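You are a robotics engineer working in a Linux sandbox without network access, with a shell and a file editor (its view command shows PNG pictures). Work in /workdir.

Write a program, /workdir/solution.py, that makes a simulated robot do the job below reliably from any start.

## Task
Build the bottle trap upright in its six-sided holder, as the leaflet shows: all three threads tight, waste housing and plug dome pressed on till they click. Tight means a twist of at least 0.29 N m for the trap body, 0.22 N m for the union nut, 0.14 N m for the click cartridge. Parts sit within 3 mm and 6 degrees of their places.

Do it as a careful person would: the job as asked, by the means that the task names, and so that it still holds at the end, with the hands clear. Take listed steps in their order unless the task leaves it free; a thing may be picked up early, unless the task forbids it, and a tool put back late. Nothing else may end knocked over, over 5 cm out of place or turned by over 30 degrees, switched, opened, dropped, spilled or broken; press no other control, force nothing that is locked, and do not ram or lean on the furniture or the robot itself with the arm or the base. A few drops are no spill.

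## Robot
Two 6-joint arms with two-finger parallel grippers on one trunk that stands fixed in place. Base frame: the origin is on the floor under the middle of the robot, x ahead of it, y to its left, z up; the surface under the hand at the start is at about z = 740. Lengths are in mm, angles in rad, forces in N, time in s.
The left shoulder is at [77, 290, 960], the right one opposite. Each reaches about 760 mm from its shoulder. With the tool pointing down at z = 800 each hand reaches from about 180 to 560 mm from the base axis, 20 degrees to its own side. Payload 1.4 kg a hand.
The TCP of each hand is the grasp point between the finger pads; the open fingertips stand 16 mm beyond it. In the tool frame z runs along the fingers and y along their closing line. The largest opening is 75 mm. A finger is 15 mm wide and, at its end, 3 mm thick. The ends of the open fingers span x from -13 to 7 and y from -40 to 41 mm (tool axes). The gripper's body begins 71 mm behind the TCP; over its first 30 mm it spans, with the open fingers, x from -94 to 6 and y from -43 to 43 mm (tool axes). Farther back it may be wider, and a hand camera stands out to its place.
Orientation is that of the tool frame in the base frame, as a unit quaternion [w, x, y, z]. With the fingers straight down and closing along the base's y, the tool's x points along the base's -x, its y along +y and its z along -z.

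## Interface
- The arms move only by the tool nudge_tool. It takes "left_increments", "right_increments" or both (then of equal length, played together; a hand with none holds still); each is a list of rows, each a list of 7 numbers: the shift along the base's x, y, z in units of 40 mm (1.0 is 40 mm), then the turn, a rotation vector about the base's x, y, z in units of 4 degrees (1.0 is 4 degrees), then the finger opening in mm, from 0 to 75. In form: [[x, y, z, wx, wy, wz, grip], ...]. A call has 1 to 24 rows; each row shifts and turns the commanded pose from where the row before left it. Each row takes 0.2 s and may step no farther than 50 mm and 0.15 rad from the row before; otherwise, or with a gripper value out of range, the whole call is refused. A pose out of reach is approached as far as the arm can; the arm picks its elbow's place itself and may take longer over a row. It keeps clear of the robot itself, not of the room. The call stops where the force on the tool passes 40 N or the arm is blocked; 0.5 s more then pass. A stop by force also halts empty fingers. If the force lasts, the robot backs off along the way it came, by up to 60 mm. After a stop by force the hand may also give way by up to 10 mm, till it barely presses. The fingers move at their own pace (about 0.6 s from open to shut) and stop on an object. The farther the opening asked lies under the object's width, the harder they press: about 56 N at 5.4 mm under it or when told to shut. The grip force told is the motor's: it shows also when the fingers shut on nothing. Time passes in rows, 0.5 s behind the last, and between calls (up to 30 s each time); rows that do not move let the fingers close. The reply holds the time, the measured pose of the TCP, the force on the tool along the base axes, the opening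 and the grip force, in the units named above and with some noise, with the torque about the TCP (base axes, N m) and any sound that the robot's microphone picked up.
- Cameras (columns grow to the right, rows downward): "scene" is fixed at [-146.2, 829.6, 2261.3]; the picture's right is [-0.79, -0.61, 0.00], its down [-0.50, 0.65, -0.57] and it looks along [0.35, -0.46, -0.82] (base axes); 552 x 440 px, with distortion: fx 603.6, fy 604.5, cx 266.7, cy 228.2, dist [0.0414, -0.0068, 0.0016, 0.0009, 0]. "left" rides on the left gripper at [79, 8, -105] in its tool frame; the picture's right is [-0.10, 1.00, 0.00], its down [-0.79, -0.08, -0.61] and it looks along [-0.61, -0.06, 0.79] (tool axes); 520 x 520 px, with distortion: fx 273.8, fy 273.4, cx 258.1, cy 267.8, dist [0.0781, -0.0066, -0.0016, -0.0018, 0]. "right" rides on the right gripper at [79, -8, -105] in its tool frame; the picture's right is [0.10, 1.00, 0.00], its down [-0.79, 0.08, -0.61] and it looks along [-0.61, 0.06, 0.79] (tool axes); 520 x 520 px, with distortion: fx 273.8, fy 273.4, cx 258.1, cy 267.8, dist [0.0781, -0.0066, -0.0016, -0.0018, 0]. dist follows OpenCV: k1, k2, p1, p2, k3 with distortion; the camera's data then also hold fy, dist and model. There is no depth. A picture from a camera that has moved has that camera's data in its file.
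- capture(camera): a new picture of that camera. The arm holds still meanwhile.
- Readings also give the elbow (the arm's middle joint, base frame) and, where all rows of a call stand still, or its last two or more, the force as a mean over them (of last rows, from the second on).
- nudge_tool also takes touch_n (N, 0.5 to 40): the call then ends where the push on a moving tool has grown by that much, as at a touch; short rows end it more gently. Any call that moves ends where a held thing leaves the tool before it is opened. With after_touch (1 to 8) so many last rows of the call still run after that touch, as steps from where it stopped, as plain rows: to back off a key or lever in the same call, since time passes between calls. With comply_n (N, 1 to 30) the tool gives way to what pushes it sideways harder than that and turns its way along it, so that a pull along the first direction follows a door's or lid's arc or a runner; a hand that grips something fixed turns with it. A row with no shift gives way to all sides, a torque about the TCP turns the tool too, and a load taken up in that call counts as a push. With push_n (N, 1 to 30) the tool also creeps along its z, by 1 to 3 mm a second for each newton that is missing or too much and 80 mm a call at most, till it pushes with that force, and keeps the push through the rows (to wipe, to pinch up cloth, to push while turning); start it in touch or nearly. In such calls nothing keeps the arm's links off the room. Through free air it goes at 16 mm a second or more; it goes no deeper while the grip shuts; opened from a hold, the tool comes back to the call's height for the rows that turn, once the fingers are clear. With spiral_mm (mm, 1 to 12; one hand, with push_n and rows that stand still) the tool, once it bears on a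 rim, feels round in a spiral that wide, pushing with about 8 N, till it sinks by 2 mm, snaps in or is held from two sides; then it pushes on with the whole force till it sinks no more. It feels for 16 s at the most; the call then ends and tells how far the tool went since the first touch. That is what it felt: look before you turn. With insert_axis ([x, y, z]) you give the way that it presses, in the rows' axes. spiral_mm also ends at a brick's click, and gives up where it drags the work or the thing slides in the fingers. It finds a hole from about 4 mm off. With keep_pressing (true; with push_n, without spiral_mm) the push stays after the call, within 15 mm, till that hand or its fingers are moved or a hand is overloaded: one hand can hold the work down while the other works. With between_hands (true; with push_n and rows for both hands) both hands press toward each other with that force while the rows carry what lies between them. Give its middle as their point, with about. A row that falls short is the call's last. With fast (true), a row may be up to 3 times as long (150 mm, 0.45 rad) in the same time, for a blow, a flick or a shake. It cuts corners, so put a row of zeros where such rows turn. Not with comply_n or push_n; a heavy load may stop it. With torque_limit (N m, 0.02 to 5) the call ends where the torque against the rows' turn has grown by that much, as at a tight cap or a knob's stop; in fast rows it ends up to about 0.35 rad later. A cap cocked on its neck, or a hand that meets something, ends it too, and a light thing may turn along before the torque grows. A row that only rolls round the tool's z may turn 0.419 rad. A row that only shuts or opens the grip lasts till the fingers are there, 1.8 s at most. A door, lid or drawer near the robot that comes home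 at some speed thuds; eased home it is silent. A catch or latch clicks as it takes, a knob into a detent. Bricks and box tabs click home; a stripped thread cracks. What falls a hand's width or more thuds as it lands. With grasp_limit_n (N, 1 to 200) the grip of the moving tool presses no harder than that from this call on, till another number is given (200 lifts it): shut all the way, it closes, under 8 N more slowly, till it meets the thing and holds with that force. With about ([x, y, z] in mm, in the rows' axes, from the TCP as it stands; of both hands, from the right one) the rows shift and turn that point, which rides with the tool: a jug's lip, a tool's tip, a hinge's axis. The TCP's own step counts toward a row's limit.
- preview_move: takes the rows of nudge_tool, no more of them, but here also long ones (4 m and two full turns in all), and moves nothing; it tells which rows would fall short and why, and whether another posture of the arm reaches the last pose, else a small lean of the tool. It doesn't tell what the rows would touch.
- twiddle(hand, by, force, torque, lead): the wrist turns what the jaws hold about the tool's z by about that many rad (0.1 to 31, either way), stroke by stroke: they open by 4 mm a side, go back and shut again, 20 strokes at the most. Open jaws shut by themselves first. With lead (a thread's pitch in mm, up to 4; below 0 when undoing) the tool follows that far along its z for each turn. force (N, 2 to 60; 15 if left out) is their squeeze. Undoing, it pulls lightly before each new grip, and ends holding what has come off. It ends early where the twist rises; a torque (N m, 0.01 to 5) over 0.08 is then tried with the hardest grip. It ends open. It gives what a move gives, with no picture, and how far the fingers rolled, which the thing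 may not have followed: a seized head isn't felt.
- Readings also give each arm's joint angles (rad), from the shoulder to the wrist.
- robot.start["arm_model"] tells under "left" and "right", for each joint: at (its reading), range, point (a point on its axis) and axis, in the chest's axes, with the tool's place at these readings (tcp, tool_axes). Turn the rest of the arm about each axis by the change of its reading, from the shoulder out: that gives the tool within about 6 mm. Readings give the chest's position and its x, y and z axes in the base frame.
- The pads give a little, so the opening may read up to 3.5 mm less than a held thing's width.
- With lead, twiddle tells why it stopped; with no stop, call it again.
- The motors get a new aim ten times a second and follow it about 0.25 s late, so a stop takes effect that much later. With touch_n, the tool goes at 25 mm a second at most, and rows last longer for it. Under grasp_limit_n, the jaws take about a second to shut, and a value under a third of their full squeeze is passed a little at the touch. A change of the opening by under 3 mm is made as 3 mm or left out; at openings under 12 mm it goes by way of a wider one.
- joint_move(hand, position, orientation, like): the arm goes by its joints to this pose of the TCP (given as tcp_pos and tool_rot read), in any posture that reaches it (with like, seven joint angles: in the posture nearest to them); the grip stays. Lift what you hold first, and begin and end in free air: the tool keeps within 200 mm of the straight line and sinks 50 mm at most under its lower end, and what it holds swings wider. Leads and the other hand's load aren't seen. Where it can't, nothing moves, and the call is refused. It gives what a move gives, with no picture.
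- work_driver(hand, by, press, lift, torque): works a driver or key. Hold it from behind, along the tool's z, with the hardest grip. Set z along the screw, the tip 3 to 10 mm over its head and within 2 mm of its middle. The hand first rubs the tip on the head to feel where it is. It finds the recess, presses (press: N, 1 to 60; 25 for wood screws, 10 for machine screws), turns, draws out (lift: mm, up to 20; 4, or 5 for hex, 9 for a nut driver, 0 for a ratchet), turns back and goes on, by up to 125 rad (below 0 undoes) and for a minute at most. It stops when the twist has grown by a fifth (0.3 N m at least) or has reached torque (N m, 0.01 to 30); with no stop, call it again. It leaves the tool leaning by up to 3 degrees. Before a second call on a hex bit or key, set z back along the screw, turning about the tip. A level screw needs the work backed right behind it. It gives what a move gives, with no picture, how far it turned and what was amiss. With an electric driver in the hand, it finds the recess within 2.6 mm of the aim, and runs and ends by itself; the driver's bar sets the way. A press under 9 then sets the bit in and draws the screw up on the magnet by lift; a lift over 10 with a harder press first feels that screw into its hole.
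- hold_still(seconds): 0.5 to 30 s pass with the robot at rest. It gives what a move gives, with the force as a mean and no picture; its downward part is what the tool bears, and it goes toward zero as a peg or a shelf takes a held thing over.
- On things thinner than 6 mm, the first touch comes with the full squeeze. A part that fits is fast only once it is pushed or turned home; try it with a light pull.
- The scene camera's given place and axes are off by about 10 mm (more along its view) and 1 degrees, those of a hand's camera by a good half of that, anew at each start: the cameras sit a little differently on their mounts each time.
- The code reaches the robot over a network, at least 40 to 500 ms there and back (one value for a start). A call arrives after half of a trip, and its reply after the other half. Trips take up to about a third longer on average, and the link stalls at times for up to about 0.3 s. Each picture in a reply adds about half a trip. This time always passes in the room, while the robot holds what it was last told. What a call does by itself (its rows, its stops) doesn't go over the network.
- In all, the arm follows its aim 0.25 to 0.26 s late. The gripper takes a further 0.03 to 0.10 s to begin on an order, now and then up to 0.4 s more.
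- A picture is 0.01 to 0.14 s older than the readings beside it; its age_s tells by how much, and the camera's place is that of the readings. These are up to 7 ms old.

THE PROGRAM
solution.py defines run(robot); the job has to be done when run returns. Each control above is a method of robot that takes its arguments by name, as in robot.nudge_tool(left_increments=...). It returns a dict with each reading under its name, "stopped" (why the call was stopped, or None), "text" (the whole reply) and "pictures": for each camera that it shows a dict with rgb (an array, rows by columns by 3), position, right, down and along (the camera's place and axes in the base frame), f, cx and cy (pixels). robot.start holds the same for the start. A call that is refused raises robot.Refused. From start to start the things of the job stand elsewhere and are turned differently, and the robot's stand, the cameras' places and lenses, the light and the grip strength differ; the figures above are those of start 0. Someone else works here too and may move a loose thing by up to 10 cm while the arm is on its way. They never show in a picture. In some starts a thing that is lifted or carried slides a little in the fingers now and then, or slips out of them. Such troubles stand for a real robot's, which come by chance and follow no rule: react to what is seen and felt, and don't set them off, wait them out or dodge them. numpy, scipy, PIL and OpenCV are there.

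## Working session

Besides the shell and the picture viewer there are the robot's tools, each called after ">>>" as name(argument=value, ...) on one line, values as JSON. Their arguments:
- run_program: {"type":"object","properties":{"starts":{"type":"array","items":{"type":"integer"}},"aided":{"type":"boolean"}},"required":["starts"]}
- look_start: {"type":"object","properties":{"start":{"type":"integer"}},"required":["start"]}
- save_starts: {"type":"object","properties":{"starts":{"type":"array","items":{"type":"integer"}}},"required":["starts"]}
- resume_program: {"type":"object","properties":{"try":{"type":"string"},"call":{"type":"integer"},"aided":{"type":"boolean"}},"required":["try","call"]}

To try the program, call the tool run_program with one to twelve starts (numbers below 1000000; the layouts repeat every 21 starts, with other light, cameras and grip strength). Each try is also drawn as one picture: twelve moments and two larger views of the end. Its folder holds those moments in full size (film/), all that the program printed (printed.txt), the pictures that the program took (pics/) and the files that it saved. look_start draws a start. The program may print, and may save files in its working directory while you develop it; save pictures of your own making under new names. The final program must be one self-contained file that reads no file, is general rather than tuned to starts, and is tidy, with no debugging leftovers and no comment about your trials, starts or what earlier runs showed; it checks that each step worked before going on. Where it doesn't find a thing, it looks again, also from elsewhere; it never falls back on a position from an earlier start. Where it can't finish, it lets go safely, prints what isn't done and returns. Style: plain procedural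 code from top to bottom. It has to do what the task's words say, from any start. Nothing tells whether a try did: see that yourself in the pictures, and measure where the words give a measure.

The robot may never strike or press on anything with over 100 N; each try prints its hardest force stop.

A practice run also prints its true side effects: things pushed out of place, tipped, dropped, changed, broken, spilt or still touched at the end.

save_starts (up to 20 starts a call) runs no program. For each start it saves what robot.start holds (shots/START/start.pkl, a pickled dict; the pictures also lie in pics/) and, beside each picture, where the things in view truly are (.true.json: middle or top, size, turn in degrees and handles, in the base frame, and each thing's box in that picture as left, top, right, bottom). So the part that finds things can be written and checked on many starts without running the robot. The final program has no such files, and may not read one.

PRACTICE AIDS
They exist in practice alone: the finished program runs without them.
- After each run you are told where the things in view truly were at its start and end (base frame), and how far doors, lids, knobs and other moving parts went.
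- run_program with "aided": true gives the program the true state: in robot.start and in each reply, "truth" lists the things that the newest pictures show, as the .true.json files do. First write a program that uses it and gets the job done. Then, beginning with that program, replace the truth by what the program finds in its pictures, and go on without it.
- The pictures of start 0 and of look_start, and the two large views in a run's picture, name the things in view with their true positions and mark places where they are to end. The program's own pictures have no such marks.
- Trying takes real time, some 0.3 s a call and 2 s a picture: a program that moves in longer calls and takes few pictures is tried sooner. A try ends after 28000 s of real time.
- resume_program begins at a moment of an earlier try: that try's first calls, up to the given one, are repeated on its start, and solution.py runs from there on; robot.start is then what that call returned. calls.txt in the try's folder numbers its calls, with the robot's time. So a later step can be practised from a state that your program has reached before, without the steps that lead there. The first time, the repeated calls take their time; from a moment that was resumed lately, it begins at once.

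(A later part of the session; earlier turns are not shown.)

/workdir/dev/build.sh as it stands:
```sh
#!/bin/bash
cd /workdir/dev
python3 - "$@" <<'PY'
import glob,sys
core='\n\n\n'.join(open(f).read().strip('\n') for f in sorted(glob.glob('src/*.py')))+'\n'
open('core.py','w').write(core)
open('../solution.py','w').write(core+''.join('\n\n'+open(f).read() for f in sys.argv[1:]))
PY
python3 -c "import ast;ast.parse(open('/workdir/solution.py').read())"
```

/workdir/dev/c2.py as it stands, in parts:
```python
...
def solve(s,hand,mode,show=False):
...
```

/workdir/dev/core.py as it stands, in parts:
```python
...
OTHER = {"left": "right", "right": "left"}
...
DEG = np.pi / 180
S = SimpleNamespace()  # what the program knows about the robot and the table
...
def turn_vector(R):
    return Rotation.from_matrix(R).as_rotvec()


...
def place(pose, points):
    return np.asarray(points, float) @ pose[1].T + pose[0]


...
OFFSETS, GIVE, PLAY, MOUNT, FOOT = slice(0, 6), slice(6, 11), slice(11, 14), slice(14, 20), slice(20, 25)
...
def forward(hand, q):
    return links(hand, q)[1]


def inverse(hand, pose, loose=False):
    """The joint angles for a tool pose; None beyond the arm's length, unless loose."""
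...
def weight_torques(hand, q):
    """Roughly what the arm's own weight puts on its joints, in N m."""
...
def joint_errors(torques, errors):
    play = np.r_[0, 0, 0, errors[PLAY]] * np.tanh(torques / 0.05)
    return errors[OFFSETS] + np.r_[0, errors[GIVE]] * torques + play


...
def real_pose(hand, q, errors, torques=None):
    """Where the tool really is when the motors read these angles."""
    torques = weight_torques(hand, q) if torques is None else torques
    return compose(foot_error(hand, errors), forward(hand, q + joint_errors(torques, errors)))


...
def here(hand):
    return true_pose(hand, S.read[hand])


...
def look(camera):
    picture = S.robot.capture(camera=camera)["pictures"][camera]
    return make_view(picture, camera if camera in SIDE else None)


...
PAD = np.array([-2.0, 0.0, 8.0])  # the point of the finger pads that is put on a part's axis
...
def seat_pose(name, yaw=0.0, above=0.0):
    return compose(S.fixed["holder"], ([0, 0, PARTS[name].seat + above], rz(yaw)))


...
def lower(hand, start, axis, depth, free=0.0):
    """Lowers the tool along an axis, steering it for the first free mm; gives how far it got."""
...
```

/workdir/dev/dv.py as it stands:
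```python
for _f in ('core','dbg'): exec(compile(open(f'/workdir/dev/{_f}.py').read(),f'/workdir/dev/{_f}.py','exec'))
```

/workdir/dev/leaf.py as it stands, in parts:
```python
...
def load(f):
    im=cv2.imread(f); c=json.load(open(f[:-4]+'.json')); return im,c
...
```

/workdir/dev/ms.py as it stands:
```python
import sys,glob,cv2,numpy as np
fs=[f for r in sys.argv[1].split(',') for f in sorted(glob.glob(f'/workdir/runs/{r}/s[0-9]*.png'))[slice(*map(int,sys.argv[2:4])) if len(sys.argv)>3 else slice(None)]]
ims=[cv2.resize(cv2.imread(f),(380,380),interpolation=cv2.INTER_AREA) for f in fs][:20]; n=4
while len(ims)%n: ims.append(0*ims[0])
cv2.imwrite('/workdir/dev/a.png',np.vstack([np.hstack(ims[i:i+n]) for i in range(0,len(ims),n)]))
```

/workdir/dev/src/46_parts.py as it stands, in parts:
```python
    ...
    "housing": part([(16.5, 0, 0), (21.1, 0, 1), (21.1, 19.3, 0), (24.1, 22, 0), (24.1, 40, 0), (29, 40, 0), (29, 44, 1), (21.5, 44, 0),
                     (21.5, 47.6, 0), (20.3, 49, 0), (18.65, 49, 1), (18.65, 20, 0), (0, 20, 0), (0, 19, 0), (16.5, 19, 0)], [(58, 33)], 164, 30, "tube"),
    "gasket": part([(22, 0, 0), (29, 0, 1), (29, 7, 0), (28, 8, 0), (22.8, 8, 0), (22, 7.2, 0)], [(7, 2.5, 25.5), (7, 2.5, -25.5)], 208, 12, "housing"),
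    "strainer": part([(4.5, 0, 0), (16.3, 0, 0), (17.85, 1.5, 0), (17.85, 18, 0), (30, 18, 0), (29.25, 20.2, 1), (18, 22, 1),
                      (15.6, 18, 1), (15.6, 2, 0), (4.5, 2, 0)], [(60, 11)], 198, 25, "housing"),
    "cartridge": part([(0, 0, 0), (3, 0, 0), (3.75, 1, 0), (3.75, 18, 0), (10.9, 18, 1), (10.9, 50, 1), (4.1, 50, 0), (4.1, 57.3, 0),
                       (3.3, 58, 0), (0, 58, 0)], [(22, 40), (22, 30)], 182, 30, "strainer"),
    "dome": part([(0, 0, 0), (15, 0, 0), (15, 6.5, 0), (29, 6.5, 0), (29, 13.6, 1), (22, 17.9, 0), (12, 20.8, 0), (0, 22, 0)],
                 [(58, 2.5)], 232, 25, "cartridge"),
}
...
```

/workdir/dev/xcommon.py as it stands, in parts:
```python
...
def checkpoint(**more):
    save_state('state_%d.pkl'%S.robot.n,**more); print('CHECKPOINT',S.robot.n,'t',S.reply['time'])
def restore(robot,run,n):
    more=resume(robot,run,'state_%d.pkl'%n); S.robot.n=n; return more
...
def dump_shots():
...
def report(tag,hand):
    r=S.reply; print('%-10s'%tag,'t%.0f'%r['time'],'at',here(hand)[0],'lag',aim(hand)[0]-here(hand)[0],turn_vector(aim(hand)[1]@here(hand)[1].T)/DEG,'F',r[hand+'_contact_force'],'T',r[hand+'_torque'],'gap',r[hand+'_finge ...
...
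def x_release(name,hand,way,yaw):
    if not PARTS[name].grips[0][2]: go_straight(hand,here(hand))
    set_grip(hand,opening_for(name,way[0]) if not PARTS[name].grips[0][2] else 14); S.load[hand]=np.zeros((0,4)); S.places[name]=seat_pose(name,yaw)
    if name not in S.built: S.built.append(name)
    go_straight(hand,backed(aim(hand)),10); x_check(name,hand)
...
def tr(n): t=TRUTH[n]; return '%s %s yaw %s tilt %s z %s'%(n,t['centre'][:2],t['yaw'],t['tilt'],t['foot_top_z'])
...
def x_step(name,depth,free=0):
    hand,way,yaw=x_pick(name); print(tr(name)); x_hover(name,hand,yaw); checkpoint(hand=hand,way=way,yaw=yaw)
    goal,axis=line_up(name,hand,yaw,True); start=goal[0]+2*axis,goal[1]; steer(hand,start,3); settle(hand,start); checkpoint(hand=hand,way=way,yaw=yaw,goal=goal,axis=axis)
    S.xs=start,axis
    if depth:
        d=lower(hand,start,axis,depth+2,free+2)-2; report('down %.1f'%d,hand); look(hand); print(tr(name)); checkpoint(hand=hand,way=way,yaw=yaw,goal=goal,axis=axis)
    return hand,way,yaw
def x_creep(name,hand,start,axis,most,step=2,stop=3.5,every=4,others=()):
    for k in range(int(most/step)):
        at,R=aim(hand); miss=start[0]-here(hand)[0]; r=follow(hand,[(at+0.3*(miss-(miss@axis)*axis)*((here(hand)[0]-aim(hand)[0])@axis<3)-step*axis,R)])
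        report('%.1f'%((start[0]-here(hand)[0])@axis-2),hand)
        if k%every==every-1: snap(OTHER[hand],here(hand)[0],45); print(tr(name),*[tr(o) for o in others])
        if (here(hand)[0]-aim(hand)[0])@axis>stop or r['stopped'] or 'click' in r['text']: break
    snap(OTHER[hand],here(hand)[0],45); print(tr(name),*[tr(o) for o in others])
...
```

```bash
cd /workdir/dev && rm a.png; python3 ms.py 025_start19; cat ../runs/025_start19/printed.txt | cut -c1-230 | head -48
```

```text
== housing left 0 [60. 30.] -82.97949334957396
seen 0.7366253650034802 228 [ 3.27 -1.42  0.76] [-0.11 -0.05 -0.  ]
at part    t757 at [362.14 162.26 789.62] lag [ 0.93 -1.07  0.42] [-0.48 -0.43  0.3 ] F [-2.2, 0.9, 0.9] T [-0.04, 0.03, -0.04] gap 74.5 0.2  
settled    t760 at [362.78 161.28 790.39] lag [ 0.44 -1.19  0.32] [-0.3   0.07  0.27] F [0.6, -0.2, -0.5] T [0.02, -0.05, -0.03] gap 74.5 0.1  
seen 0.6197713062297607 216 [ 0.   -0.06 -0.58] [-0.14 -0.05 -0.  ]
settled    t762 at [362.89 161.28 789.68] lag [ 0.61 -1.22 -0.05] [-0.38  0.07  0.38] F [0.4, 1.0, 1.4] T [-0.02, -0.01, -0.01] gap 74.5 0.0  
hold err [-0.07 -0.13  0.29]
closed     t764 at [362.99 161.48 789.68] lag [ 0.51 -1.42 -0.05] [-0.36  0.06  0.27] F [0.2, 0.3, -0.6] T [-0.04, -0.01, 0.0] gap 56.7 59.8  
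lifted     t766 at [350.32 169.3  840.84] lag [-0.11 -2.66  0.94] [-0.43 -0.05  0.01] F [0.2, -0.7, -2.2] T [-0.02, -0.02, 0.02] gap 56.7 59.5  
held 0.6227772473480494 216 [-0.06  0.    0.35] [ 0.03  0.04 -0.01]
housing [352.0, 167.0] yaw -86.0 tilt 0 z [791.0, 840.0]
hover      t772 at [516.45 101.1  986.18] lag [ 1.3  -1.76  0.6 ] [-0.37 -0.35 -0.13] F [7.4, -3.0, 2.8] T [0.05, 0.07, 0.08] gap 56.7 60.0  
watch True [474.09   8.51 969.75]
CHECKPOINT 565 t 777.1
   reg left [-0.26 -0.46  0.86] 0.54/177
   reg right [-0.44 -0.67  0.59] 0.59/164
   see tube 0.58/110 moved [ 0.36  0.34 -0.99] at [  0.36   0.34 183.01] lean [ 0.11 -0.15] | truth tube [520.0, 100.0] yaw -133.0 tilt 0 z [824.0, 924.0]
   see housing 0.59/321 moved [-0.25  0.27 -0.15] at [ -2.29   1.83 196.42] lean [ 0.76 -0.54] | truth housing [518.0, 101.0] yaw -84.0 tilt 1 z [936.0, 986.0]
   reg left [-0.37 -0.21  0.97] 0.54/173
   reg right [-0.32 -0.5   0.51] 0.59/164
   see tube 0.57/110 moved [ 0.1   0.08 -0.18] at [  0.45   0.41 182.83] lean [ 0.12 -0.13] | truth tube [520.0, 100.0] yaw -133.0 tilt 0 z [824.0, 924.0]
   see housing 0.57/319 moved [ 0.6   0.54 -0.36] at [  0.67   0.49 192.97] lean [ 0.25 -0.25] | truth housing [521.0, 100.0] yaw -84.0 tilt 0 z [933.0, 983.0]
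   reg left [-0.3  -0.44  0.99] 0.55/174
   reg right [-0.3  -0.77  0.58] 0.58/164
   see tube 0.55/107 moved [-0.05 -0.03 -0.09] at [  0.41   0.38 182.74] lean [ 0.11 -0.12] | truth tube [520.0, 100.0] yaw -133.0 tilt 0 z [824.0, 924.0]
   see housing 0.57/325 moved [-0.22 -0.48  0.05] at [  0.53   0.5  191.54] lean [ 0.12 -0.26] | truth housing [520.0, 100.0] yaw -84.0 tilt 0 z [932.0, 981.0]
CHECKPOINT 576 t 786.7
-0.7       t788 at [518.31 100.06 972.81] lag [ 0.45 -1.87  0.59] [-0.75 -0.45 -0.09] F [3.0, -1.8, 1.5] T [0.0, 0.04, -0.02] gap 56.7 60.0  
1.3        t789 at [518.1  100.17 970.81] lag [ 0.46 -2.07  1.07] [-0.75 -0.45 -0.09] F [2.5, -0.9, 0.2] T [0.01, 0.01, 0.03] gap 56.7 59.7  
3.1        t790 at [517.88  99.27 969.  ] lag [ 0.63 -1.33  1.36] [-0.75 -0.45 -0.09] F [3.4, -1.0, 1.1] T [0.05, 0.08, -0.04] gap 56.7 60.5  
4.6        t790 at [518.28  99.67 967.5 ] lag [ 0.33 -1.26  1.35] [-0.75 -0.45 -0.09] F [3.8, -1.0, 0.9] T [0.01, 0.04, 0.0] gap 56.7 59.7  
housing [520.0, 100.0] yaw -84.0 tilt 0 z [919.0, 968.0] tube [520.0, 100.0] yaw -133.0 tilt 0 z [824.0, 924.0]
6.4        t792 at [517.86 100.39 965.71] lag [ 0.56 -1.79  1.63] [-0.72 -0.46 -0.19] F [4.9, -2.3, 0.9] T [0.03, 0.03, -0.02] gap 56.7 60.1  
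7.0        t793 at [517.46  99.68 965.11] lag [ 1.07 -1.39  0.71] [-0.75 -0.45 -0.09] F [5.9, -2.5, 1.3] T [0.06, 0.09, 0.0] gap 56.7 60.3  
8.3        t794 at [517.95 100.19 963.81] lag [ 0.96 -1.72  0.5 ] [-0.72 -0.46 -0.19] F [0.7, 0.9, -0.5] T [0.02, 0.03, 0.0] gap 56.7 59.9  
10.6       t795 at [517.24 100.   961.51] lag [ 1.72 -1.69  1.28] [-0.75 -0.45 -0.09] F [4.2, -1.9, 0.6] T [0.05, 0.04, -0.04] gap 56.7 60.8  
housing [520.0, 100.0] yaw -84.0 tilt 0 z [913.0, 962.0] tube [520.0, 100.0] yaw -133.0 tilt 0 z [824.0, 924.0]
11.2       t796 at [518.14 100.51 960.9 ] lag [ 1.35 -2.24  0.37] [-0.62 -0.47 -0.16] F [-2.5, 1.2, -0.5] T [0.01, 0.03, 0.03] gap 56.7 60.2  
12.5       t797 at [518.02  99.5  959.61] lag [ 1.37 -1.61  0.14] [-0.73 -0.31 -0.07] F [3.1, -2.0, 2.2] T [0.02, 0.06, -0.04] gap 56.7 59.9  
14.5       t798 at [517.82  99.71 957.6 ] lag [ 1.56 -1.5   0.64] [-0.75 -0.45 -0.09] F [1.4, -0.4, -0.1] T [-0.01, 0.06, 0.01] gap 56.7 60.3  
15.2       t799 at [518.41  99.71 956.91] lag [ 1.09 -1.32 -0.18] [-0.73 -0.31 -0.07] F [0.3, -0.7, 2.8] T [0.02, 0.1, -0.02] gap 56.7 59.7  
housing [521.0, 100.0] yaw -84.0 tilt 0 z [909.0, 958.0] tube [520.0, 100.0] yaw -133.0 tilt 0 z [824.0, 924.0]
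15.1       t800 at [518.59 100.43 957.04] lag [ 0.62 -1.86 -1.82] [-0.55 -0.12 -0.17] F [1.5, -1.3, 4.2] T [0.05, 0.11, 0.03] gap 56.7 59.9  
15.2       t801 at [519.76 100.05 956.87] lag [-0.97 -1.81 -3.17] [-0.26  0.31 -0.12] F [4.2, -2.7, 6.9] T [0.04, 0.13, 0.04] gap 56.7 59.9  
15.9       t802 at [519.41  98.75 956.2 ] lag [-1.85 -0.57 -4.02] [-0.19  0.66 -0.12] F [2.5, -1.0, 7.9] T [0.04, 0.12, -0.01] gap 56.7 60.3  
16.1       t803 at [519.89  99.07 956.04] lag [-3.32 -0.04 -5.37] [-0.02  0.99 -0.09] F [3.1, -2.0, 7.7] T [0.02, 0.11, -0.02] gap 56.7 60.3  
housing [522.0, 99.0] yaw -84.0 tilt 1 z [909.0, 959.0] tube [521.0, 99.0] yaw -132.0 tilt 1 z [824.0, 924.0]
16.0       t804 at [520.45  99.38 956.08] lag [-5.21  0.28 -6.92] [ 0.1   1.45 -0.21] F [4.3, -1.5, 8.9] T [0.03, 0.11, 0.01] gap 56.7 59.8  
```

View /workdir/dev/a.png

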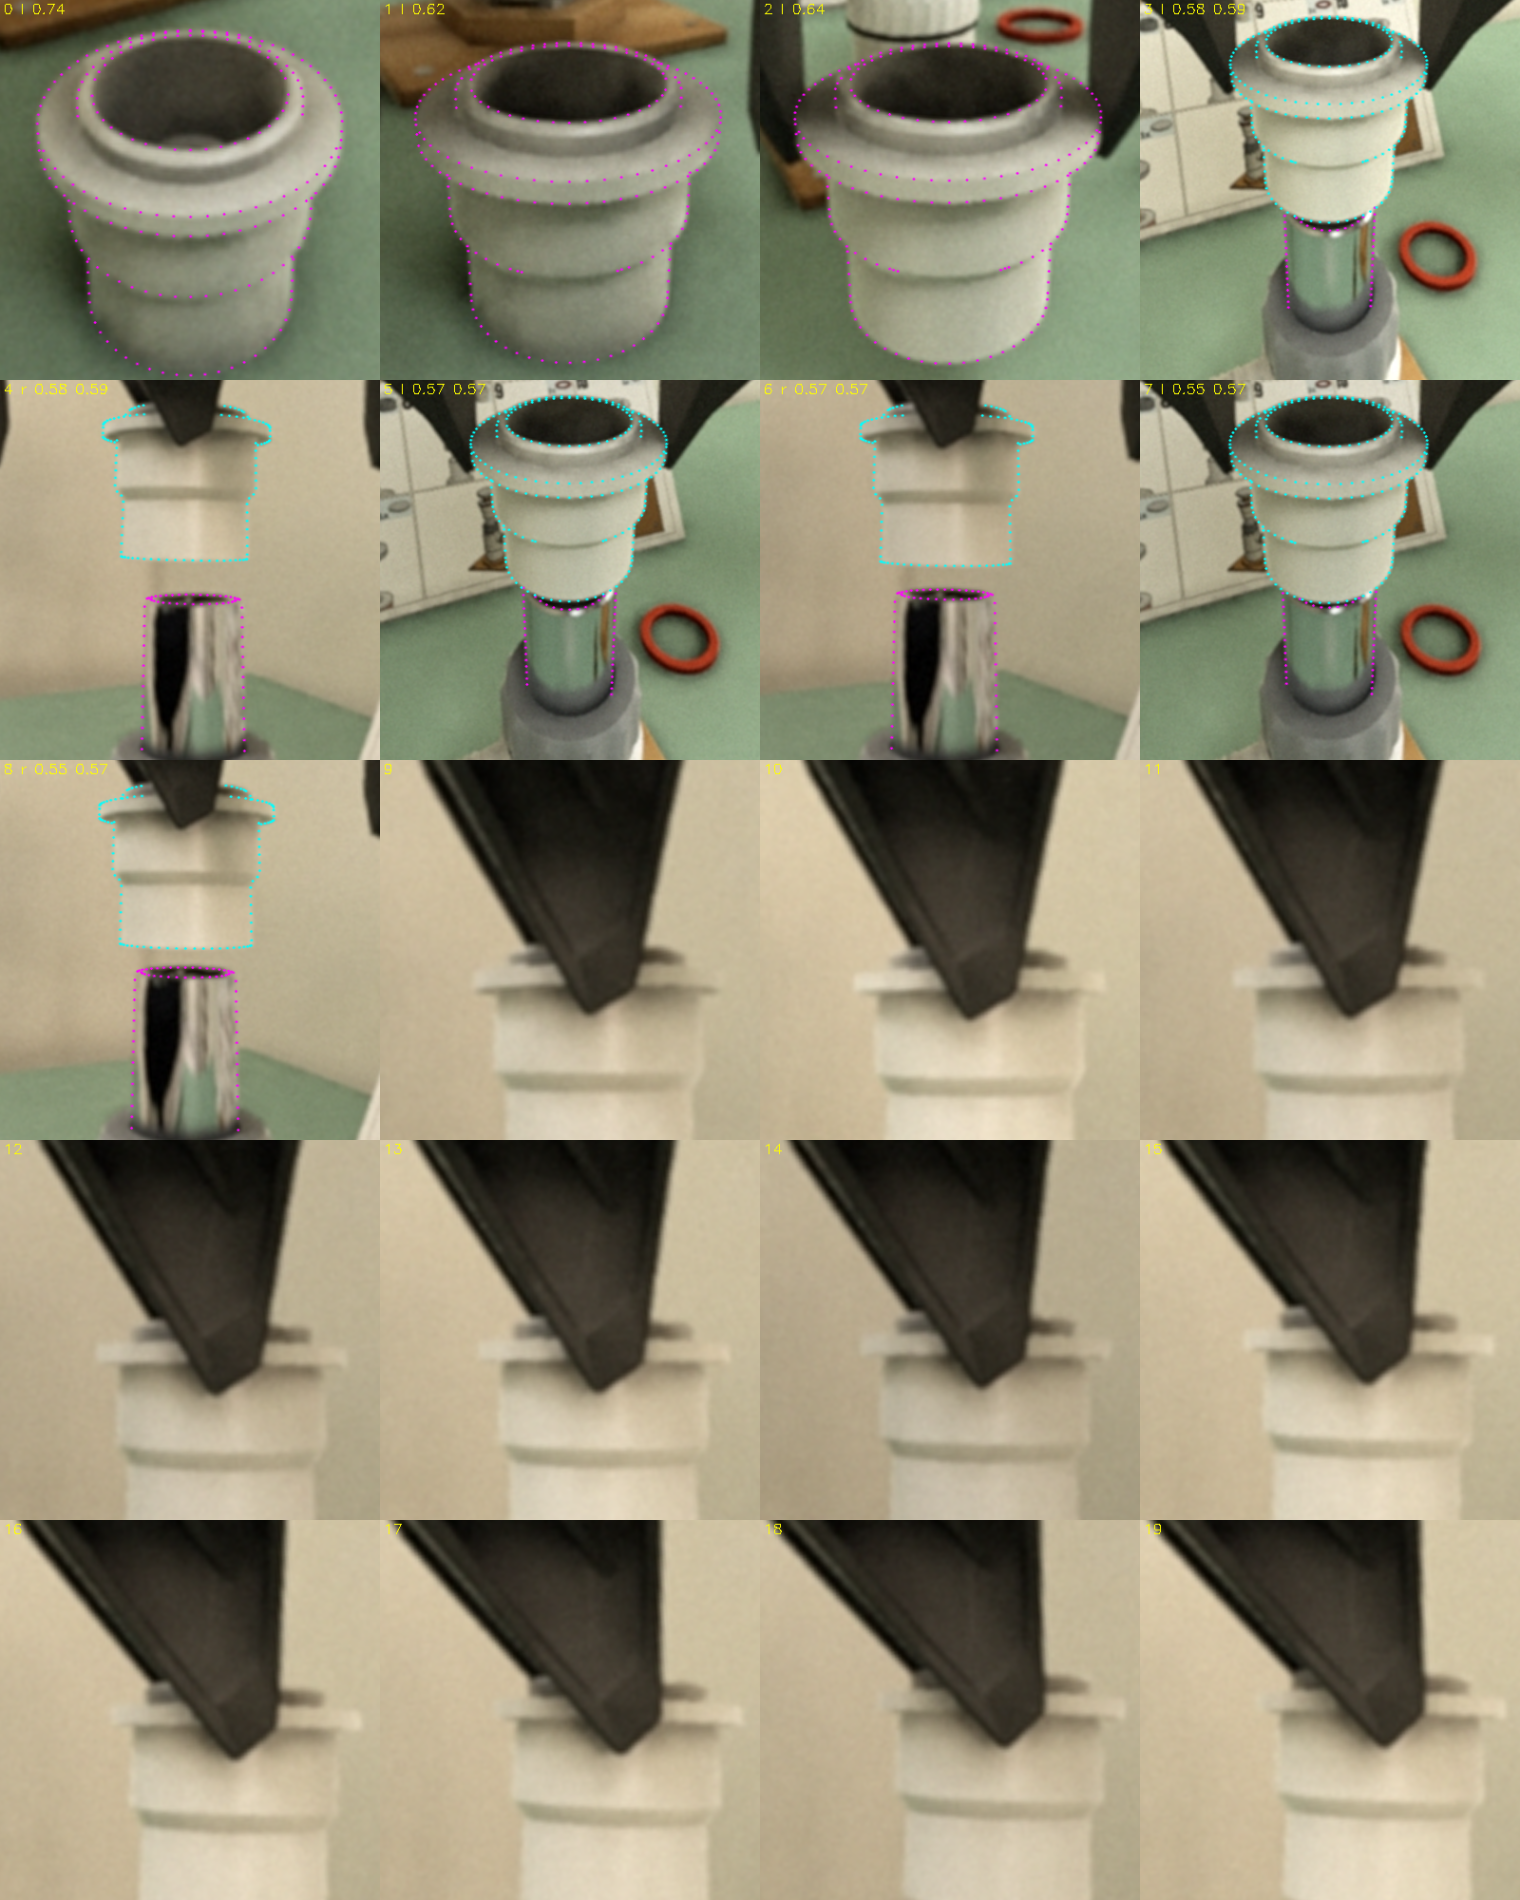

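```bash
cd /workdir/dev && grep -ci 'click\|sound' ../runs/025_start19/printed.txt; sed -n 48,66p ../runs/025_start19/printed.txt | cut -c1-170; cat > t5.py <<'E'
exec(open('dv.py').read()); exec(open('xcommon.py').read())
d,T,more=pickle.load(open('/workdir/runs/025_start19/state_627.pkl','rb')); vars(S).update(d)
h='left'; qc=inverse(h,S.command[h],True); q=inverse(h,S.read[h],True); print(S.reply['text'])
def jac(h,q):
    p0=forward(h,q); J=[]
    for e in np.eye(6):
        p=forward(h,q+1e-4*e); J.append(np.r_[(p[0]-p0[0])/1e-4/1000,turn_vector(p[1]@p0[1].T)/1e-4])
    return np.array(J).T
J=jac(h,q); F=np.r_[S.reply[h+'_contact_force'],S.reply[h+'_torque']]; tau=J.T@F
print('q',q,'dq',(q-qc)/DEG,'tau',tau,'K',tau/(q-qc)); print('give',S.errors[h][GIVE]/DEG,'play',S.errors[h][PLAY]/DEG,'w',weight_torques(h,q))
print(real_pose(h,q,S.errors[h])[0],real_pose(h,q,S.errors[h],weight_torques(h,q)+tau)[0])
E
python3 t5.py
```

```text
0
16.0       t804 at [520.45  99.38 956.08] lag [-5.21  0.28 -6.92] [ 0.1   1.45 -0.21] F [4.3, -1.5, 8.9] T [0.03, 0.11, 0.01] gap 56.7 59.8  
16.4       t806 at [519.62  99.09 955.72] lag [-6.1   0.98 -8.07] [ 0.22  1.69 -0.06] F [1.4, -0.2, 9.4] T [0.01, 0.07, -0.02] gap 56.7 59.7  
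16.5       t806 at [518.79  99.61 955.57] lag [-6.41  1.07 -9.43] [ 0.42  1.99 -0.16] F [1.0, -0.4, 8.4] T [0.0, 0.08, -0.02] gap 56.7 60.0  
16.9       t807 at [519.06 100.03 955.2 ] lag [ -7.24   0.91 -10.58] [ 0.48  2.34 -0.17] F [0.9, -0.6, 10.2] T [0.02, 0.09, -0.02] gap 56.7 60.2  
housing [522.0, 99.0] yaw -84.0 tilt 0 z [909.0, 958.0] tube [521.0, 99.0] yaw -132.0 tilt 0 z [824.0, 924.0]
17.0       t809 at [520.23  98.54 955.12] lag [ -9.16   2.36 -12.  ] [ 0.76  2.65 -0.11] F [1.9, -0.5, 9.4] T [-0.01, 0.03, 0.01] gap 56.7 60.4  
17.1       t810 at [520.68  98.65 954.98] lag [-11.17   3.25 -13.37] [ 0.87  3.26 -0.1 ] F [2.2, -0.7, 11.0] T [0.03, 0.11, -0.04] gap 56.7 59.8  
17.6       t811 at [520.15  98.88 954.52] lag [-12.53   3.95 -14.43] [ 1.15  3.58 -0.05] F [0.0, -0.6, 11.0] T [0.02, 0.02, -0.01] gap 56.7 59.6  
18.0       t812 at [519.71  99.49 954.06] lag [-13.6    4.1  -15.48] [ 1.24  3.89 -0.18] F [-0.5, -0.3, 12.6] T [-0.03, -0.01, 0.03] gap 56.7 60.3  
housing [523.0, 98.0] yaw -84.0 tilt 1 z [909.0, 959.0] tube [522.0, 99.0] yaw -132.0 tilt 1 z [824.0, 924.0]
18.1       t813 at [519.48  98.99 954.  ] lag [-14.57   4.94 -16.93] [ 1.31  4.25 -0.18] F [-0.6, 0.4, 12.1] T [0.01, 0.02, 0.0] gap 56.7 59.5  
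18.1       t814 at [521.13  98.62 953.95] lag [-17.26   6.   -18.39] [ 1.65  4.92 -0.12] F [1.3, -0.7, 13.2] T [0.0, 0.0, 0.04] gap 56.7 59.8  
18.7       t815 at [520.09  98.93 953.39] lag [-18.43   6.64 -19.34] [ 1.73  5.16 -0.23] F [0.7, 0.2, 13.5] T [0.01, -0.04, 0.01] gap 56.7 60.6  
19.0       t816 at [520.45  99.16 953.05] lag [-20.26   7.13 -20.51] [ 2.02  5.73 -0.06] F [0.1, 0.4, 14.5] T [0.01, 0.02, -0.01] gap 56.7 60.3  
housing [524.0, 98.0] yaw -84.0 tilt 1 z [908.0, 959.0] tube [523.0, 99.0] yaw -131.0 tilt 1 z [824.0, 924.0]
19.2       t817 at [519.9   98.98 952.9 ] lag [-21.44   7.89 -21.87] [ 2.25  6.17 -0.14] F [0.2, -0.2, 14.4] T [-0.01, -0.01, 0.03] gap 56.7 60.3  
19.4       t818 at [519.49  99.69 952.73] lag [-22.37   7.87 -23.21] [ 2.28  6.39 -0.16] F [-3.3, 1.6, 13.6] T [-0.06, -0.07, 0.0] gap 56.7 59.8  
19.6       t819 at [519.75  98.6  952.46] lag [-23.68   9.17 -24.45] [ 2.47  6.76 -0.11] F [-0.9, 0.4, 15.8] T [-0.01, -0.07, -0.03] gap 56.7 60.1  
20.2       t820 at [519.32  99.71 951.91] lag [-24.49   9.02 -25.41] [ 2.52  7.08 -0.13] F [-1.2, 0.7, 14.9] T [-0.06, -0.07, 0.02] gap 56.7 60.0  
time: 828.4
left_tcp_pos: [516.8, 102.0, 946.5]
left_tool_rot: [0.341, 0.159, 0.923, -0.077]
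left_contact_force: [-1.3, 1.4, 19.9]
left_torque: [-0.05, -0.15, 0.01]
left_finger_gap: 56.7
left_grasp_force: 59.7
left_joint angles: [0.407, 0.412, 0.0, 1.578, 0.44, 1.581, 0.063]
left_elbow: [175.0, 250.1, 1201.9]
right_tcp_pos: [473.0, 12.6, 970.1]
right_tool_rot: [0.459, -0.411, 0.743, 0.262]
right_contact_force: [-0.4, -0.7, -0.5]
right_torque: [-0.01, 0.01, -0.03]
right_finger_gap: 75.1
right_grasp_force: 0.1
right_joint angles: [0.527, 0.312, 0.0, 1.874, -0.106, 1.129, -0.222]
right_elbow: [147.0, -249.1, 1210.9]
left joints allow a turn about the tool's z of: [2.094, -1.92]
chest position: [-0.0, -0.2, 959.9]
chest axes: [[1.0, 0.0, 0.0004], [0.0, 1.0, 0.0], [-0.0004, 0.0, 1.0]]
head pan, tilt: [0.264, 1.089]
q [0.41 0.41 1.58 0.44 1.58 0.06] dq [ 0.01 -1.46 -1.12 -8.58  0.38 -0.13] tau [-0.39 -9.64 -7.12 -2.26  0.13 -0.01] K [-1524.31   378.03   365.27    15.11    18.99     3.7 ]
give [0.05 0.05 0.33 0.71 0.26] play [0.2  0.1  0.19] w [ 0.    9.52  6.07  0.93 -0.   -0.  ]
[519.42  99.15 948.93] [524.87  97.4  958.32]
```

```bash
cd /workdir/dev
cat > src/80_press.py <<'E'
# ---------------------------------------------------------------- pressing

STIFFNESS = np.array([370, 370, 370, 16, 16, 16.0])  # of the joints, in N m per rad


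def jacobian(hand, q):
    """How the finger pads shift and turn with each joint."""
    before = forward(hand, q)
    after = [forward(hand, q + nudge) for nudge in 1e-4 * np.eye(6)]
    return np.array([np.r_[place(pose, PAD) - place(before, PAD), turn_vector(pose[1] @ before[1].T)] for pose in after]).T / 1e-4


def press(hand, most):
    """Pushes the held part straight down, harder and harder till it clicks, and eases off; tells whether it clicked.

    The soft joints are wound up for each force, so that the tool neither slides nor tips.
    """
    goal, rest = here(hand), inverse(hand, S.read[hand], loose=True)
    J, weight, errors = jacobian(hand, rest), weight_torques(hand, rest), S.errors[hand]
    per_newton, trim, clicked = J[2] / 1000, np.zeros(6), False

    def wind_up(force):
        torques = force * per_newton
        return forward(hand, rest + trim - torques / STIFFNESS + joint_errors(weight, errors) - joint_errors(weight + torques, errors))

    for force in np.arange(3.0, 2 * most, 2.0):
        reply = send(hand, [wind_up(force)])
        felt = reply[hand + "_contact_force"][2]
        pose = real_pose(hand, inverse(hand, S.read[hand], loose=True), errors, weight + felt * per_newton)
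        miss = np.r_[(place(goal, PAD) - place(pose, PAD)) * [1, 1, 0], turn_vector(goal[1] @ pose[1].T)]
        trim += 0.5 * np.linalg.solve(J, miss)
        clicked = "click" in reply["text"]
        if clicked or reply["stopped"] or felt > most:
            break
    eased = []
    for share in np.linspace(1, 0, 8)[1:]:
        trim *= 0.7
        eased.append(wind_up(share * force))
    send(hand, eased)
    return clicked
E
cat >> xcommon.py <<'E'
_send=send; VERB=[0]
def send(hand,path,**o):
    r=_send(hand,path,**o)
    if VERB[0]:
        report('send',hand)
        if VERB[0]>1: look(OTHER[hand]); print(*[tr(n) for n in VERB[1:]])
    return r
E
cat > e5.py <<'E'
def run(robot):
    try:
        m=restore(robot,'025_start19',576); name='housing'; hand,way,yaw,goal,axis=[m[k] for k in ('hand','way','yaw','goal','axis')]
        start=goal[0]+2*axis,goal[1]; d=lower(hand,start,axis,24,4)-2; report('down %.1f'%d,hand)
        VERB[:]=[2,'housing','tube']; print('clicked',press(hand,34)); VERB[0]=0; checkpoint(hand=hand,way=way,yaw=yaw)
        x_release(name,hand,way,yaw); checkpoint()
    finally: dump_shots()
E
./build.sh xcommon.py e5.py
```

```text
(no output)
```

>>> resume_program(try="025_start19", call=576, aided=true)

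```text
start 19: the program ran to its end; ended at 826 s after 51 calls; force stops 0; side effects: none; picture: runs/026_start19/film.png
truly, at the start (base frame, mm): trap cup middle [647.0, 428.0, 769.0], turned 82.0 degrees; cup seal middle [465.0, -67.0, 756.0], turned -90.0 degrees; dip tube middle [522.0, 420.0, 790.0], turned -92.0 degrees; cone washer middle [463.0, -145.0, 758.0], turned -93.0 degrees; basin gasket middle [607.0, -31.0, 744.0], turned -7.0 degrees; waste strainer middle [302.0, -277.0, 751.0], turned 104.0 degrees; trap body middle [423.0, 502.0, 766.0], turned 141.0 degrees; union nut middle [358.0, 261.0, 752.0], turned 175.0 degrees; waste housing middle [365.0, 160.0, 764.0], turned -86.0 degrees; click cartridge middle [410.0, 5.0, 751.0], turned -144.0 degrees; plug dome middle [616.0, -311.0, 751.0], turned 50.0 degrees
truly, at the end (base frame, mm): trap cup middle [520.0, 100.0, 777.0], turned 28.0 degrees; dip tube middle [520.0, 100.0, 874.0], turned -132.0 degrees; basin gasket middle [607.0, -31.0, 744.0], turned -7.0 degrees; waste strainer middle [302.0, -277.0, 751.0], turned 104.0 degrees; trap body middle [521.0, 108.0, 832.0], turned 88.0 degrees; union nut middle [520.0, 100.0, 868.0], turned 154.0 degrees; waste housing middle [520.0, 100.0, 933.0], turned -84.0 degrees; click cartridge middle [410.0, 5.0, 751.0], turned -144.0 degrees; plug dome middle [616.0, -311.0, 751.0], turned 50.0 degrees; leaflet middle [813.0, 90.0, 873.0], turned -95.0 degrees
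8, -0.23, 0.0] gap 56.7 59.8  
housing [521.0, 99.0] yaw -84.0 tilt 0 z [908.0, 957.0] tube [521.0, 100.0] yaw -132.0 tilt 0 z [824.0, 924.0]
send       t810 at [513.35 101.1  945.52] lag [-37.27  14.58 -27.5 ] [ 4.2  10.52 -0.26] F [-0.8, 1.3, 22.8] T [-0.25, -0.29, 0.02] gap 56.7 60.4  
housing [521.0, 99.0] yaw -84.0 tilt 0 z [908.0, 957.0] tube [521.0, 100.0] yaw -132.0 tilt 0 z [824.0, 924.0]
send       t811 at [513.36 101.71 943.71] lag [-39.78  15.1  -28.52] [ 4.46 11.1  -0.32] F [2.1, -0.1, 24.7] T [-0.22, -0.2, 0.04] gap 56.7 59.9  
housing [520.0, 99.0] yaw -84.0 tilt 0 z [908.0, 957.0] tube [521.0, 100.0] yaw -132.0 tilt 0 z [824.0, 924.0]
send       t813 at [512.85 101.31 942.6 ] lag [-41.97  16.45 -30.19] [ 4.75 11.71 -0.38] F [-0.6, 1.6, 26.9] T [-0.22, -0.19, 0.0] gap 56.7 59.5  
housing [521.0, 99.0] yaw -84.0 tilt 0 z [908.0, 957.0] tube [521.0, 100.0] yaw -132.0 tilt 0 z [824.0, 924.0]
send       t814 at [513.87 101.51 941.88] lag [-45.66  17.48 -32.17] [ 5.04 12.33 -0.32] F [-3.9, 1.8, 26.3] T [-0.24, -0.56, 0.09] gap 56.7 60.4  
housing [521.0, 99.0] yaw -84.0 tilt 0 z [908.0, 957.0] tube [521.0, 99.0] yaw -132.0 tilt 0 z [824.0, 924.0]
send       t815 at [513.36 101.31 941.4 ] lag [-48.3   18.83 -34.4 ] [ 5.36 13.12 -0.19] F [-5.1, 3.2, 28.3] T [-0.36, -0.46, 0.11] gap 56.7 59.5  
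housing [521.0, 99.0] yaw -84.0 tilt 0 z [908.0, 957.0] tube [521.0, 99.0] yaw -132.0 tilt 0 z [824.0, 924.0]
send       t817 at [513.55 100.92 940.82] lag [-51.58  20.54 -36.34] [ 5.84 14.11 -0.01] F [-2.6, 1.4, 29.6] T [-0.36, -0.42, 0.03] gap 56.7 59.6  
housing [522.0, 99.0] yaw -84.0 tilt 1 z [908.0, 957.0] tube [521.0, 99.0] yaw -132.0 tilt 1 z [824.0, 924.0]
send       t818 at [513.63 101.21 940.32] lag [-54.98  21.81 -38.1 ] [ 6.18 15.06 -0.12] F [0.3, 0.0, 36.6] T [-0.26, -0.52, 0.0] gap 56.7 60.5  
housing [522.0, 99.0] yaw -84.0 tilt 1 z [908.0, 957.0] tube [521.0, 99.0] yaw -132.0 tilt 1 z [824.0, 924.0]
send       t820 at [520.31  99.22 956.1 ] lag [ 0.09 -1.51  0.68] [-0.23  0.02 -0.18] F [-5.7, 3.2, -3.3] T [-0.08, -0.07, 0.06] gap 56.7 59.7  
housing [522.0, 99.0] yaw -84.0 tilt 1 z [908.0, 958.0] tube [521.0, 99.0] yaw -132.0 tilt 1 z [824.0, 924.0]
clicked False
CHECKPOINT 622 t 820.5
   reg left [-0.37 -0.01  0.86] 0.55/176
   reg right [-0.47 -1.18  0.61] 0.58/162
   see housing 0.59/357 moved [0.04 0.83 3.56] at [  0.04   0.83 192.06] lean [0.23 0.21] | truth housing [520.0, 100.0] yaw -84.0 tilt 0 z [908.0, 957.0]
CHECKPOINT 627 t 824.9
```

```bash
cd /workdir/dev && cat ../runs/026_start19/printed.txt | cut -c1-230 | head -48
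```

```text
down 15.3  t794 at [520.42  97.93 956.79] lag [-1.46  0.27 -4.7 ] [-0.32  0.68 -0.04] F [4.1, -0.9, 8.4] T [0.04, 0.15, -0.04] gap 56.7 60.2  
send       t795 at [520.53  98.62 955.98] lag [-4.68  1.34 -4.5 ] [ 0.51  1.32 -0.04] F [-6.1, 3.2, 1.6] T [-0.07, -0.11, 0.03] gap 56.7 59.9  
housing [523.0, 99.0] yaw -84.0 tilt 1 z [908.0, 959.0] tube [521.0, 100.0] yaw -132.0 tilt 1 z [824.0, 924.0]
send       t797 at [520.53  97.91 955.86] lag [-7.96  3.14 -7.83] [ 0.87  2.16 -0.05] F [-3.0, 1.1, 5.1] T [-0.09, -0.08, -0.01] gap 56.7 60.3  
housing [523.0, 98.0] yaw -84.0 tilt 1 z [908.0, 959.0] tube [522.0, 99.0] yaw -132.0 tilt 1 z [824.0, 924.0]
send       t798 at [519.94  98.62 955.26] lag [-11.03   4.06 -10.59] [ 1.28  3.05 -0.09] F [-4.8, 0.9, 7.0] T [-0.09, -0.14, 0.02] gap 56.7 59.7  
housing [523.0, 98.0] yaw -84.0 tilt 1 z [908.0, 959.0] tube [522.0, 99.0] yaw -132.0 tilt 1 z [824.0, 924.0]
send       t799 at [519.63  98.73 954.78] lag [-15.64   5.92 -13.81] [1.88 4.54 0.  ] F [2.1, -0.7, 12.8] T [-0.11, -0.07, -0.01] gap 56.7 59.6  
housing [523.0, 98.0] yaw -84.0 tilt 1 z [908.0, 959.0] tube [521.0, 99.0] yaw -132.0 tilt 1 z [824.0, 924.0]
send       t801 at [518.96  98.8  954.13] lag [-19.58   7.71 -16.1 ] [ 2.22  5.53 -0.15] F [1.2, -1.1, 13.0] T [-0.12, -0.14, 0.01] gap 56.7 59.7  
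housing [522.0, 99.0] yaw -84.0 tilt 1 z [908.0, 959.0] tube [521.0, 99.0] yaw -132.0 tilt 1 z [824.0, 924.0]
send       t802 at [518.01 100.3  953.11] lag [-22.93   8.04 -17.98] [2.45 6.35 0.  ] F [-1.0, 1.8, 13.4] T [-0.09, -0.22, -0.01] gap 56.7 59.1  
housing [522.0, 99.0] yaw -84.0 tilt 2 z [908.0, 959.0] tube [521.0, 100.0] yaw -132.0 tilt 0 z [824.0, 924.0]
send       t803 at [517.01  99.69 952.4 ] lag [-25.82   9.77 -20.21] [2.78 7.25 0.14] F [-4.3, 2.1, 14.4] T [-0.06, -0.2, -0.01] gap 56.7 59.8  
housing [522.0, 99.0] yaw -84.0 tilt 2 z [907.0, 959.0] tube [521.0, 100.0] yaw -132.0 tilt 0 z [824.0, 924.0]
send       t805 at [516.   99.8 951.4] lag [-28.31  11.12 -22.08] [3.14 8.13 0.13] F [-1.3, 0.5, 17.3] T [-0.18, -0.2, -0.02] gap 56.7 59.6  heard: snap
housing [521.0, 99.0] yaw -84.0 tilt 1 z [908.0, 957.0] tube [521.0, 99.0] yaw -132.0 tilt 1 z [824.0, 924.0]
send       t806 at [514.81 100.7  949.98] lag [-30.39  11.74 -23.42] [ 3.4   8.83 -0.08] F [1.1, 2.0, 18.6] T [-0.23, -0.14, -0.07] gap 56.7 60.0  
housing [521.0, 99.0] yaw -84.0 tilt 0 z [908.0, 957.0] tube [521.0, 99.0] yaw -132.0 tilt 0 z [824.0, 924.0]
send       t807 at [514.57 100.9  949.12] lag [-32.94  12.68 -25.38] [ 3.63  9.17 -0.06] F [-0.8, 0.0, 19.4] T [-0.23, -0.3, 0.0] gap 56.7 60.0  
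housing [521.0, 99.0] yaw -84.0 tilt 0 z [908.0, 957.0] tube [521.0, 99.0] yaw -132.0 tilt 0 z [824.0, 924.0]
send       t809 at [514.14 101.31 947.94] lag [-35.27  13.36 -27.14] [ 4.    9.92 -0.32] F [-0.7, 1.7, 22.1] T [-0.18, -0.23, 0.0] gap 56.7 59.8  
housing [521.0, 99.0] yaw -84.0 tilt 0 z [908.0, 957.0] tube [521.0, 100.0] yaw -132.0 tilt 0 z [824.0, 924.0]
send       t810 at [513.35 101.1  945.52] lag [-37.27  14.58 -27.5 ] [ 4.2  10.52 -0.26] F [-0.8, 1.3, 22.8] T [-0.25, -0.29, 0.02] gap 56.7 60.4  
housing [521.0, 99.0] yaw -84.0 tilt 0 z [908.0, 957.0] tube [521.0, 100.0] yaw -132.0 tilt 0 z [824.0, 924.0]
send       t811 at [513.36 101.71 943.71] lag [-39.78  15.1  -28.52] [ 4.46 11.1  -0.32] F [2.1, -0.1, 24.7] T [-0.22, -0.2, 0.04] gap 56.7 59.9  
housing [520.0, 99.0] yaw -84.0 tilt 0 z [908.0, 957.0] tube [521.0, 100.0] yaw -132.0 tilt 0 z [824.0, 924.0]
send       t813 at [512.85 101.31 942.6 ] lag [-41.97  16.45 -30.19] [ 4.75 11.71 -0.38] F [-0.6, 1.6, 26.9] T [-0.22, -0.19, 0.0] gap 56.7 59.5  
housing [521.0, 99.0] yaw -84.0 tilt 0 z [908.0, 957.0] tube [521.0, 100.0] yaw -132.0 tilt 0 z [824.0, 924.0]
send       t814 at [513.87 101.51 941.88] lag [-45.66  17.48 -32.17] [ 5.04 12.33 -0.32] F [-3.9, 1.8, 26.3] T [-0.24, -0.56, 0.09] gap 56.7 60.4  
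housing [521.0, 99.0] yaw -84.0 tilt 0 z [908.0, 957.0] tube [521.0, 99.0] yaw -132.0 tilt 0 z [824.0, 924.0]
send       t815 at [513.36 101.31 941.4 ] lag [-48.3   18.83 -34.4 ] [ 5.36 13.12 -0.19] F [-5.1, 3.2, 28.3] T [-0.36, -0.46, 0.11] gap 56.7 59.5  
housing [521.0, 99.0] yaw -84.0 tilt 0 z [908.0, 957.0] tube [521.0, 99.0] yaw -132.0 tilt 0 z [824.0, 924.0]
send       t817 at [513.55 100.92 940.82] lag [-51.58  20.54 -36.34] [ 5.84 14.11 -0.01] F [-2.6, 1.4, 29.6] T [-0.36, -0.42, 0.03] gap 56.7 59.6  
housing [522.0, 99.0] yaw -84.0 tilt 1 z [908.0, 957.0] tube [521.0, 99.0] yaw -132.0 tilt 1 z [824.0, 924.0]
send       t818 at [513.63 101.21 940.32] lag [-54.98  21.81 -38.1 ] [ 6.18 15.06 -0.12] F [0.3, 0.0, 36.6] T [-0.26, -0.52, 0.0] gap 56.7 60.5  
housing [522.0, 99.0] yaw -84.0 tilt 1 z [908.0, 957.0] tube [521.0, 99.0] yaw -132.0 tilt 1 z [824.0, 924.0]
send       t820 at [520.31  99.22 956.1 ] lag [ 0.09 -1.51  0.68] [-0.23  0.02 -0.18] F [-5.7, 3.2, -3.3] T [-0.08, -0.07, 0.06] gap 56.7 59.7  
housing [522.0, 99.0] yaw -84.0 tilt 1 z [908.0, 958.0] tube [521.0, 99.0] yaw -132.0 tilt 1 z [824.0, 924.0]
clicked False
CHECKPOINT 622 t 820.5
   reg left [-0.37 -0.01  0.86] 0.55/176
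   reg right [-0.47 -1.18  0.61] 0.58/162
   see housing 0.59/357 moved [0.04 0.83 3.56] at [  0.04   0.83 192.06] lean [0.23 0.21] | truth housing [520.0, 100.0] yaw -84.0 tilt 0 z [908.0, 957.0]
CHECKPOINT 627 t 824.9
```

```bash
cd /workdir/dev && sed -i 's/\[(58, 33)\], 164, 30,/[(58, 33)], 168, 200,/; s/-25.5)\], 208,/-25.5)], 212,/; s/\[(60, 11)\], 198,/[(60, 11)], 202,/; s/(22, 30)\], 182,/(22, 30)], 186,/; s/\[(58, 2.5)\], 232, 25/[(58, 2.5)], 236, 200/' src/46_parts.py && sed -i 's/clicked = "click" in reply\["text"\]/clicked = "snap" in reply["text"] or "click" in reply["text"]/' src/80_press.py
cat > e5.py <<'E'
def run(robot):
    try:
        m=restore(robot,'026_start19',627); S.places['housing']=seat_pose('housing'); name='gasket'
        hand,way,yaw=x_step(name,0)
        x_creep(name,hand,*S.xs,8,1.5,3,2,['housing']); checkpoint(hand=hand,way=way,yaw=yaw)
        x_release(name,hand,way,yaw); checkpoint()
    finally: dump_shots()
E
./build.sh xcommon.py e5.py
```

```text
(no output)
```

>>> resume_program(try="026_start19", call=627, aided=true)

```text
start 19: the program ran to its end; ended at 876 s after 40 calls; force stops 0; side effects: none; picture: runs/027_start19/film.png
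truly, at the start (base frame, mm): trap cup middle [647.0, 428.0, 769.0], turned 82.0 degrees; cup seal middle [465.0, -67.0, 756.0], turned -90.0 degrees; dip tube middle [522.0, 420.0, 790.0], turned -92.0 degrees; cone washer middle [463.0, -145.0, 758.0], turned -93.0 degrees; basin gasket middle [607.0, -31.0, 744.0], turned -7.0 degrees; waste strainer middle [302.0, -277.0, 751.0], turned 104.0 degrees; trap body middle [423.0, 502.0, 766.0], turned 141.0 degrees; union nut middle [358.0, 261.0, 752.0], turned 175.0 degrees; waste housing middle [365.0, 160.0, 764.0], turned -86.0 degrees; click cartridge middle [410.0, 5.0, 751.0], turned -144.0 degrees; plug dome middle [616.0, -311.0, 751.0], turned 50.0 degrees
truly, at the end (base frame, mm): trap cup middle [520.0, 100.0, 777.0], turned 28.0 degrees; dip tube middle [520.0, 100.0, 874.0], turned -132.0 degrees; basin gasket middle [520.0, 100.0, 956.0], turned -1.0 degrees; waste strainer middle [302.0, -277.0, 751.0], turned 104.0 degrees; trap body middle [521.0, 108.0, 832.0], turned 88.0 degrees; union nut middle [520.0, 100.0, 868.0], turned 154.0 degrees; waste housing middle [520.0, 100.0, 933.0], turned -84.0 degrees; click cartridge middle [410.0, 5.0, 751.0], turned -144.0 degrees; plug dome middle [616.0, -311.0, 751.0], turned 50.0 degrees; leaflet middle [813.0, 90.0, 873.0], turned -95.0 degrees
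1.4, 0.2] T [-0.02, -0.03, 0.02] gap 6.8 15.5  
lifted     t850 at [578.79 -39.21 803.99] lag [-0.08 -1.06  1.21] [-0.18 -0.19  0.03] F [6.8, -4.8, -1.6] T [0.02, -0.02, 0.05] gap 6.8 15.4  
held 0.49661580835801156 102 [-1.35  0.02 -0.37] [-1.09  1.35  0.82]
gasket [595.0, -21.0] yaw -13.0 tilt 1 z [788.0, 797.0]
hover      t855 at [505.08  78.51 986.41] lag [ 1.44 -1.64  0.99] [-0.42 -0.34  0.3 ] F [6.1, -2.1, 1.9] T [0.0, 0.09, -0.06] gap 6.5 15.7  
watch True [ 502.15  -28.43 1033.14]
CHECKPOINT 647 t 859.6
   reg left [-0.03 -0.87  1.26] 0.62/228
   reg right [-0.05 -1.17  0.74] 0.72/306
   see housing 0.72/371 moved [ 0.02  0.04 -0.03] at [  0.02   0.04 216.97] lean [0.22 0.24] | truth housing [520.0, 100.0] yaw -84.0 tilt 0 z [908.0, 957.0]
   see gasket 0.52/169 moved [-1.46  0.85  0.07] at [ -3.12   1.66 230.27] lean [0.33 0.62] | truth gasket [517.0, 102.0] yaw 0.0 tilt 1 z [970.0, 979.0]
   reg left [-0.56 -0.82  1.54] 0.63/217
   reg right [-0.01 -0.99  0.58] 0.72/302
   see housing 0.75/346 moved [ 0.01 -0.   -0.05] at [  0.03   0.04 216.92] lean [0.31 0.28] | truth housing [520.0, 100.0] yaw -84.0 tilt 0 z [908.0, 957.0]
   see gasket 0.53/168 moved [-0.23 -0.04  0.49] at [  0.54  -0.23 228.48] lean [-0.15  0.14] | truth gasket [520.0, 100.0] yaw 1.0 tilt 1 z [968.0, 977.0]
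CHECKPOINT 656 t 867.8
-1.4       t869 at [509.1   77.18 973.48] lag [ 0.57 -1.44 -1.1 ] [-0.07 -0.16  0.05] F [0.9, 0.1, 0.8] T [0.0, 0.05, 0.03] gap 6.5 15.1  
0.2        t870 at [509.98  76.68 971.88] lag [-0.57 -1.1  -1.01] [-0.01 -0.07 -0.06] F [1.1, 0.1, 2.8] T [-0.01, 0.03, 0.02] gap 6.5 14.8  
gasket [521.0, 99.0] yaw 1.0 tilt 1 z [957.0, 966.0] housing [521.0, 100.0] yaw -84.0 tilt 0 z [908.0, 957.0]
0.1        t871 at [511.72  74.7  972.02] lag [-2.82  0.89 -2.66] [0.3  0.65 0.12] F [1.9, -0.5, 2.7] T [0.01, 0.04, 0.01] gap 6.5 14.3  
0.3        t872 at [511.79  75.22 971.86] lag [-3.93  0.96 -4.01] [0.51 0.98 0.04] F [3.5, -1.5, 4.8] T [0.05, 0.02, 0.03] gap 6.5 15.3  
gasket [524.0, 98.0] yaw 1.0 tilt 2 z [956.0, 967.0] housing [523.0, 99.0] yaw -84.0 tilt 1 z [907.0, 958.0]
gasket [524.0, 98.0] yaw 1.0 tilt 2 z [956.0, 967.0] housing [523.0, 99.0] yaw -84.0 tilt 1 z [907.0, 958.0]
CHECKPOINT 663 t 872.0
   reg left [ 0.66 -0.97 -0.28] 0.55/260
   reg right [ 0.16  0.22 -0.41] 0.67/292
   see gasket 0.76/192 moved [ 0.1  -0.37 -0.98] at [  0.1   -0.37 215.02] lean [1.01 0.62] | truth gasket [520.0, 100.0] yaw -1.0 tilt 0 z [952.0, 960.0]
CHECKPOINT 667 t 875.6
```

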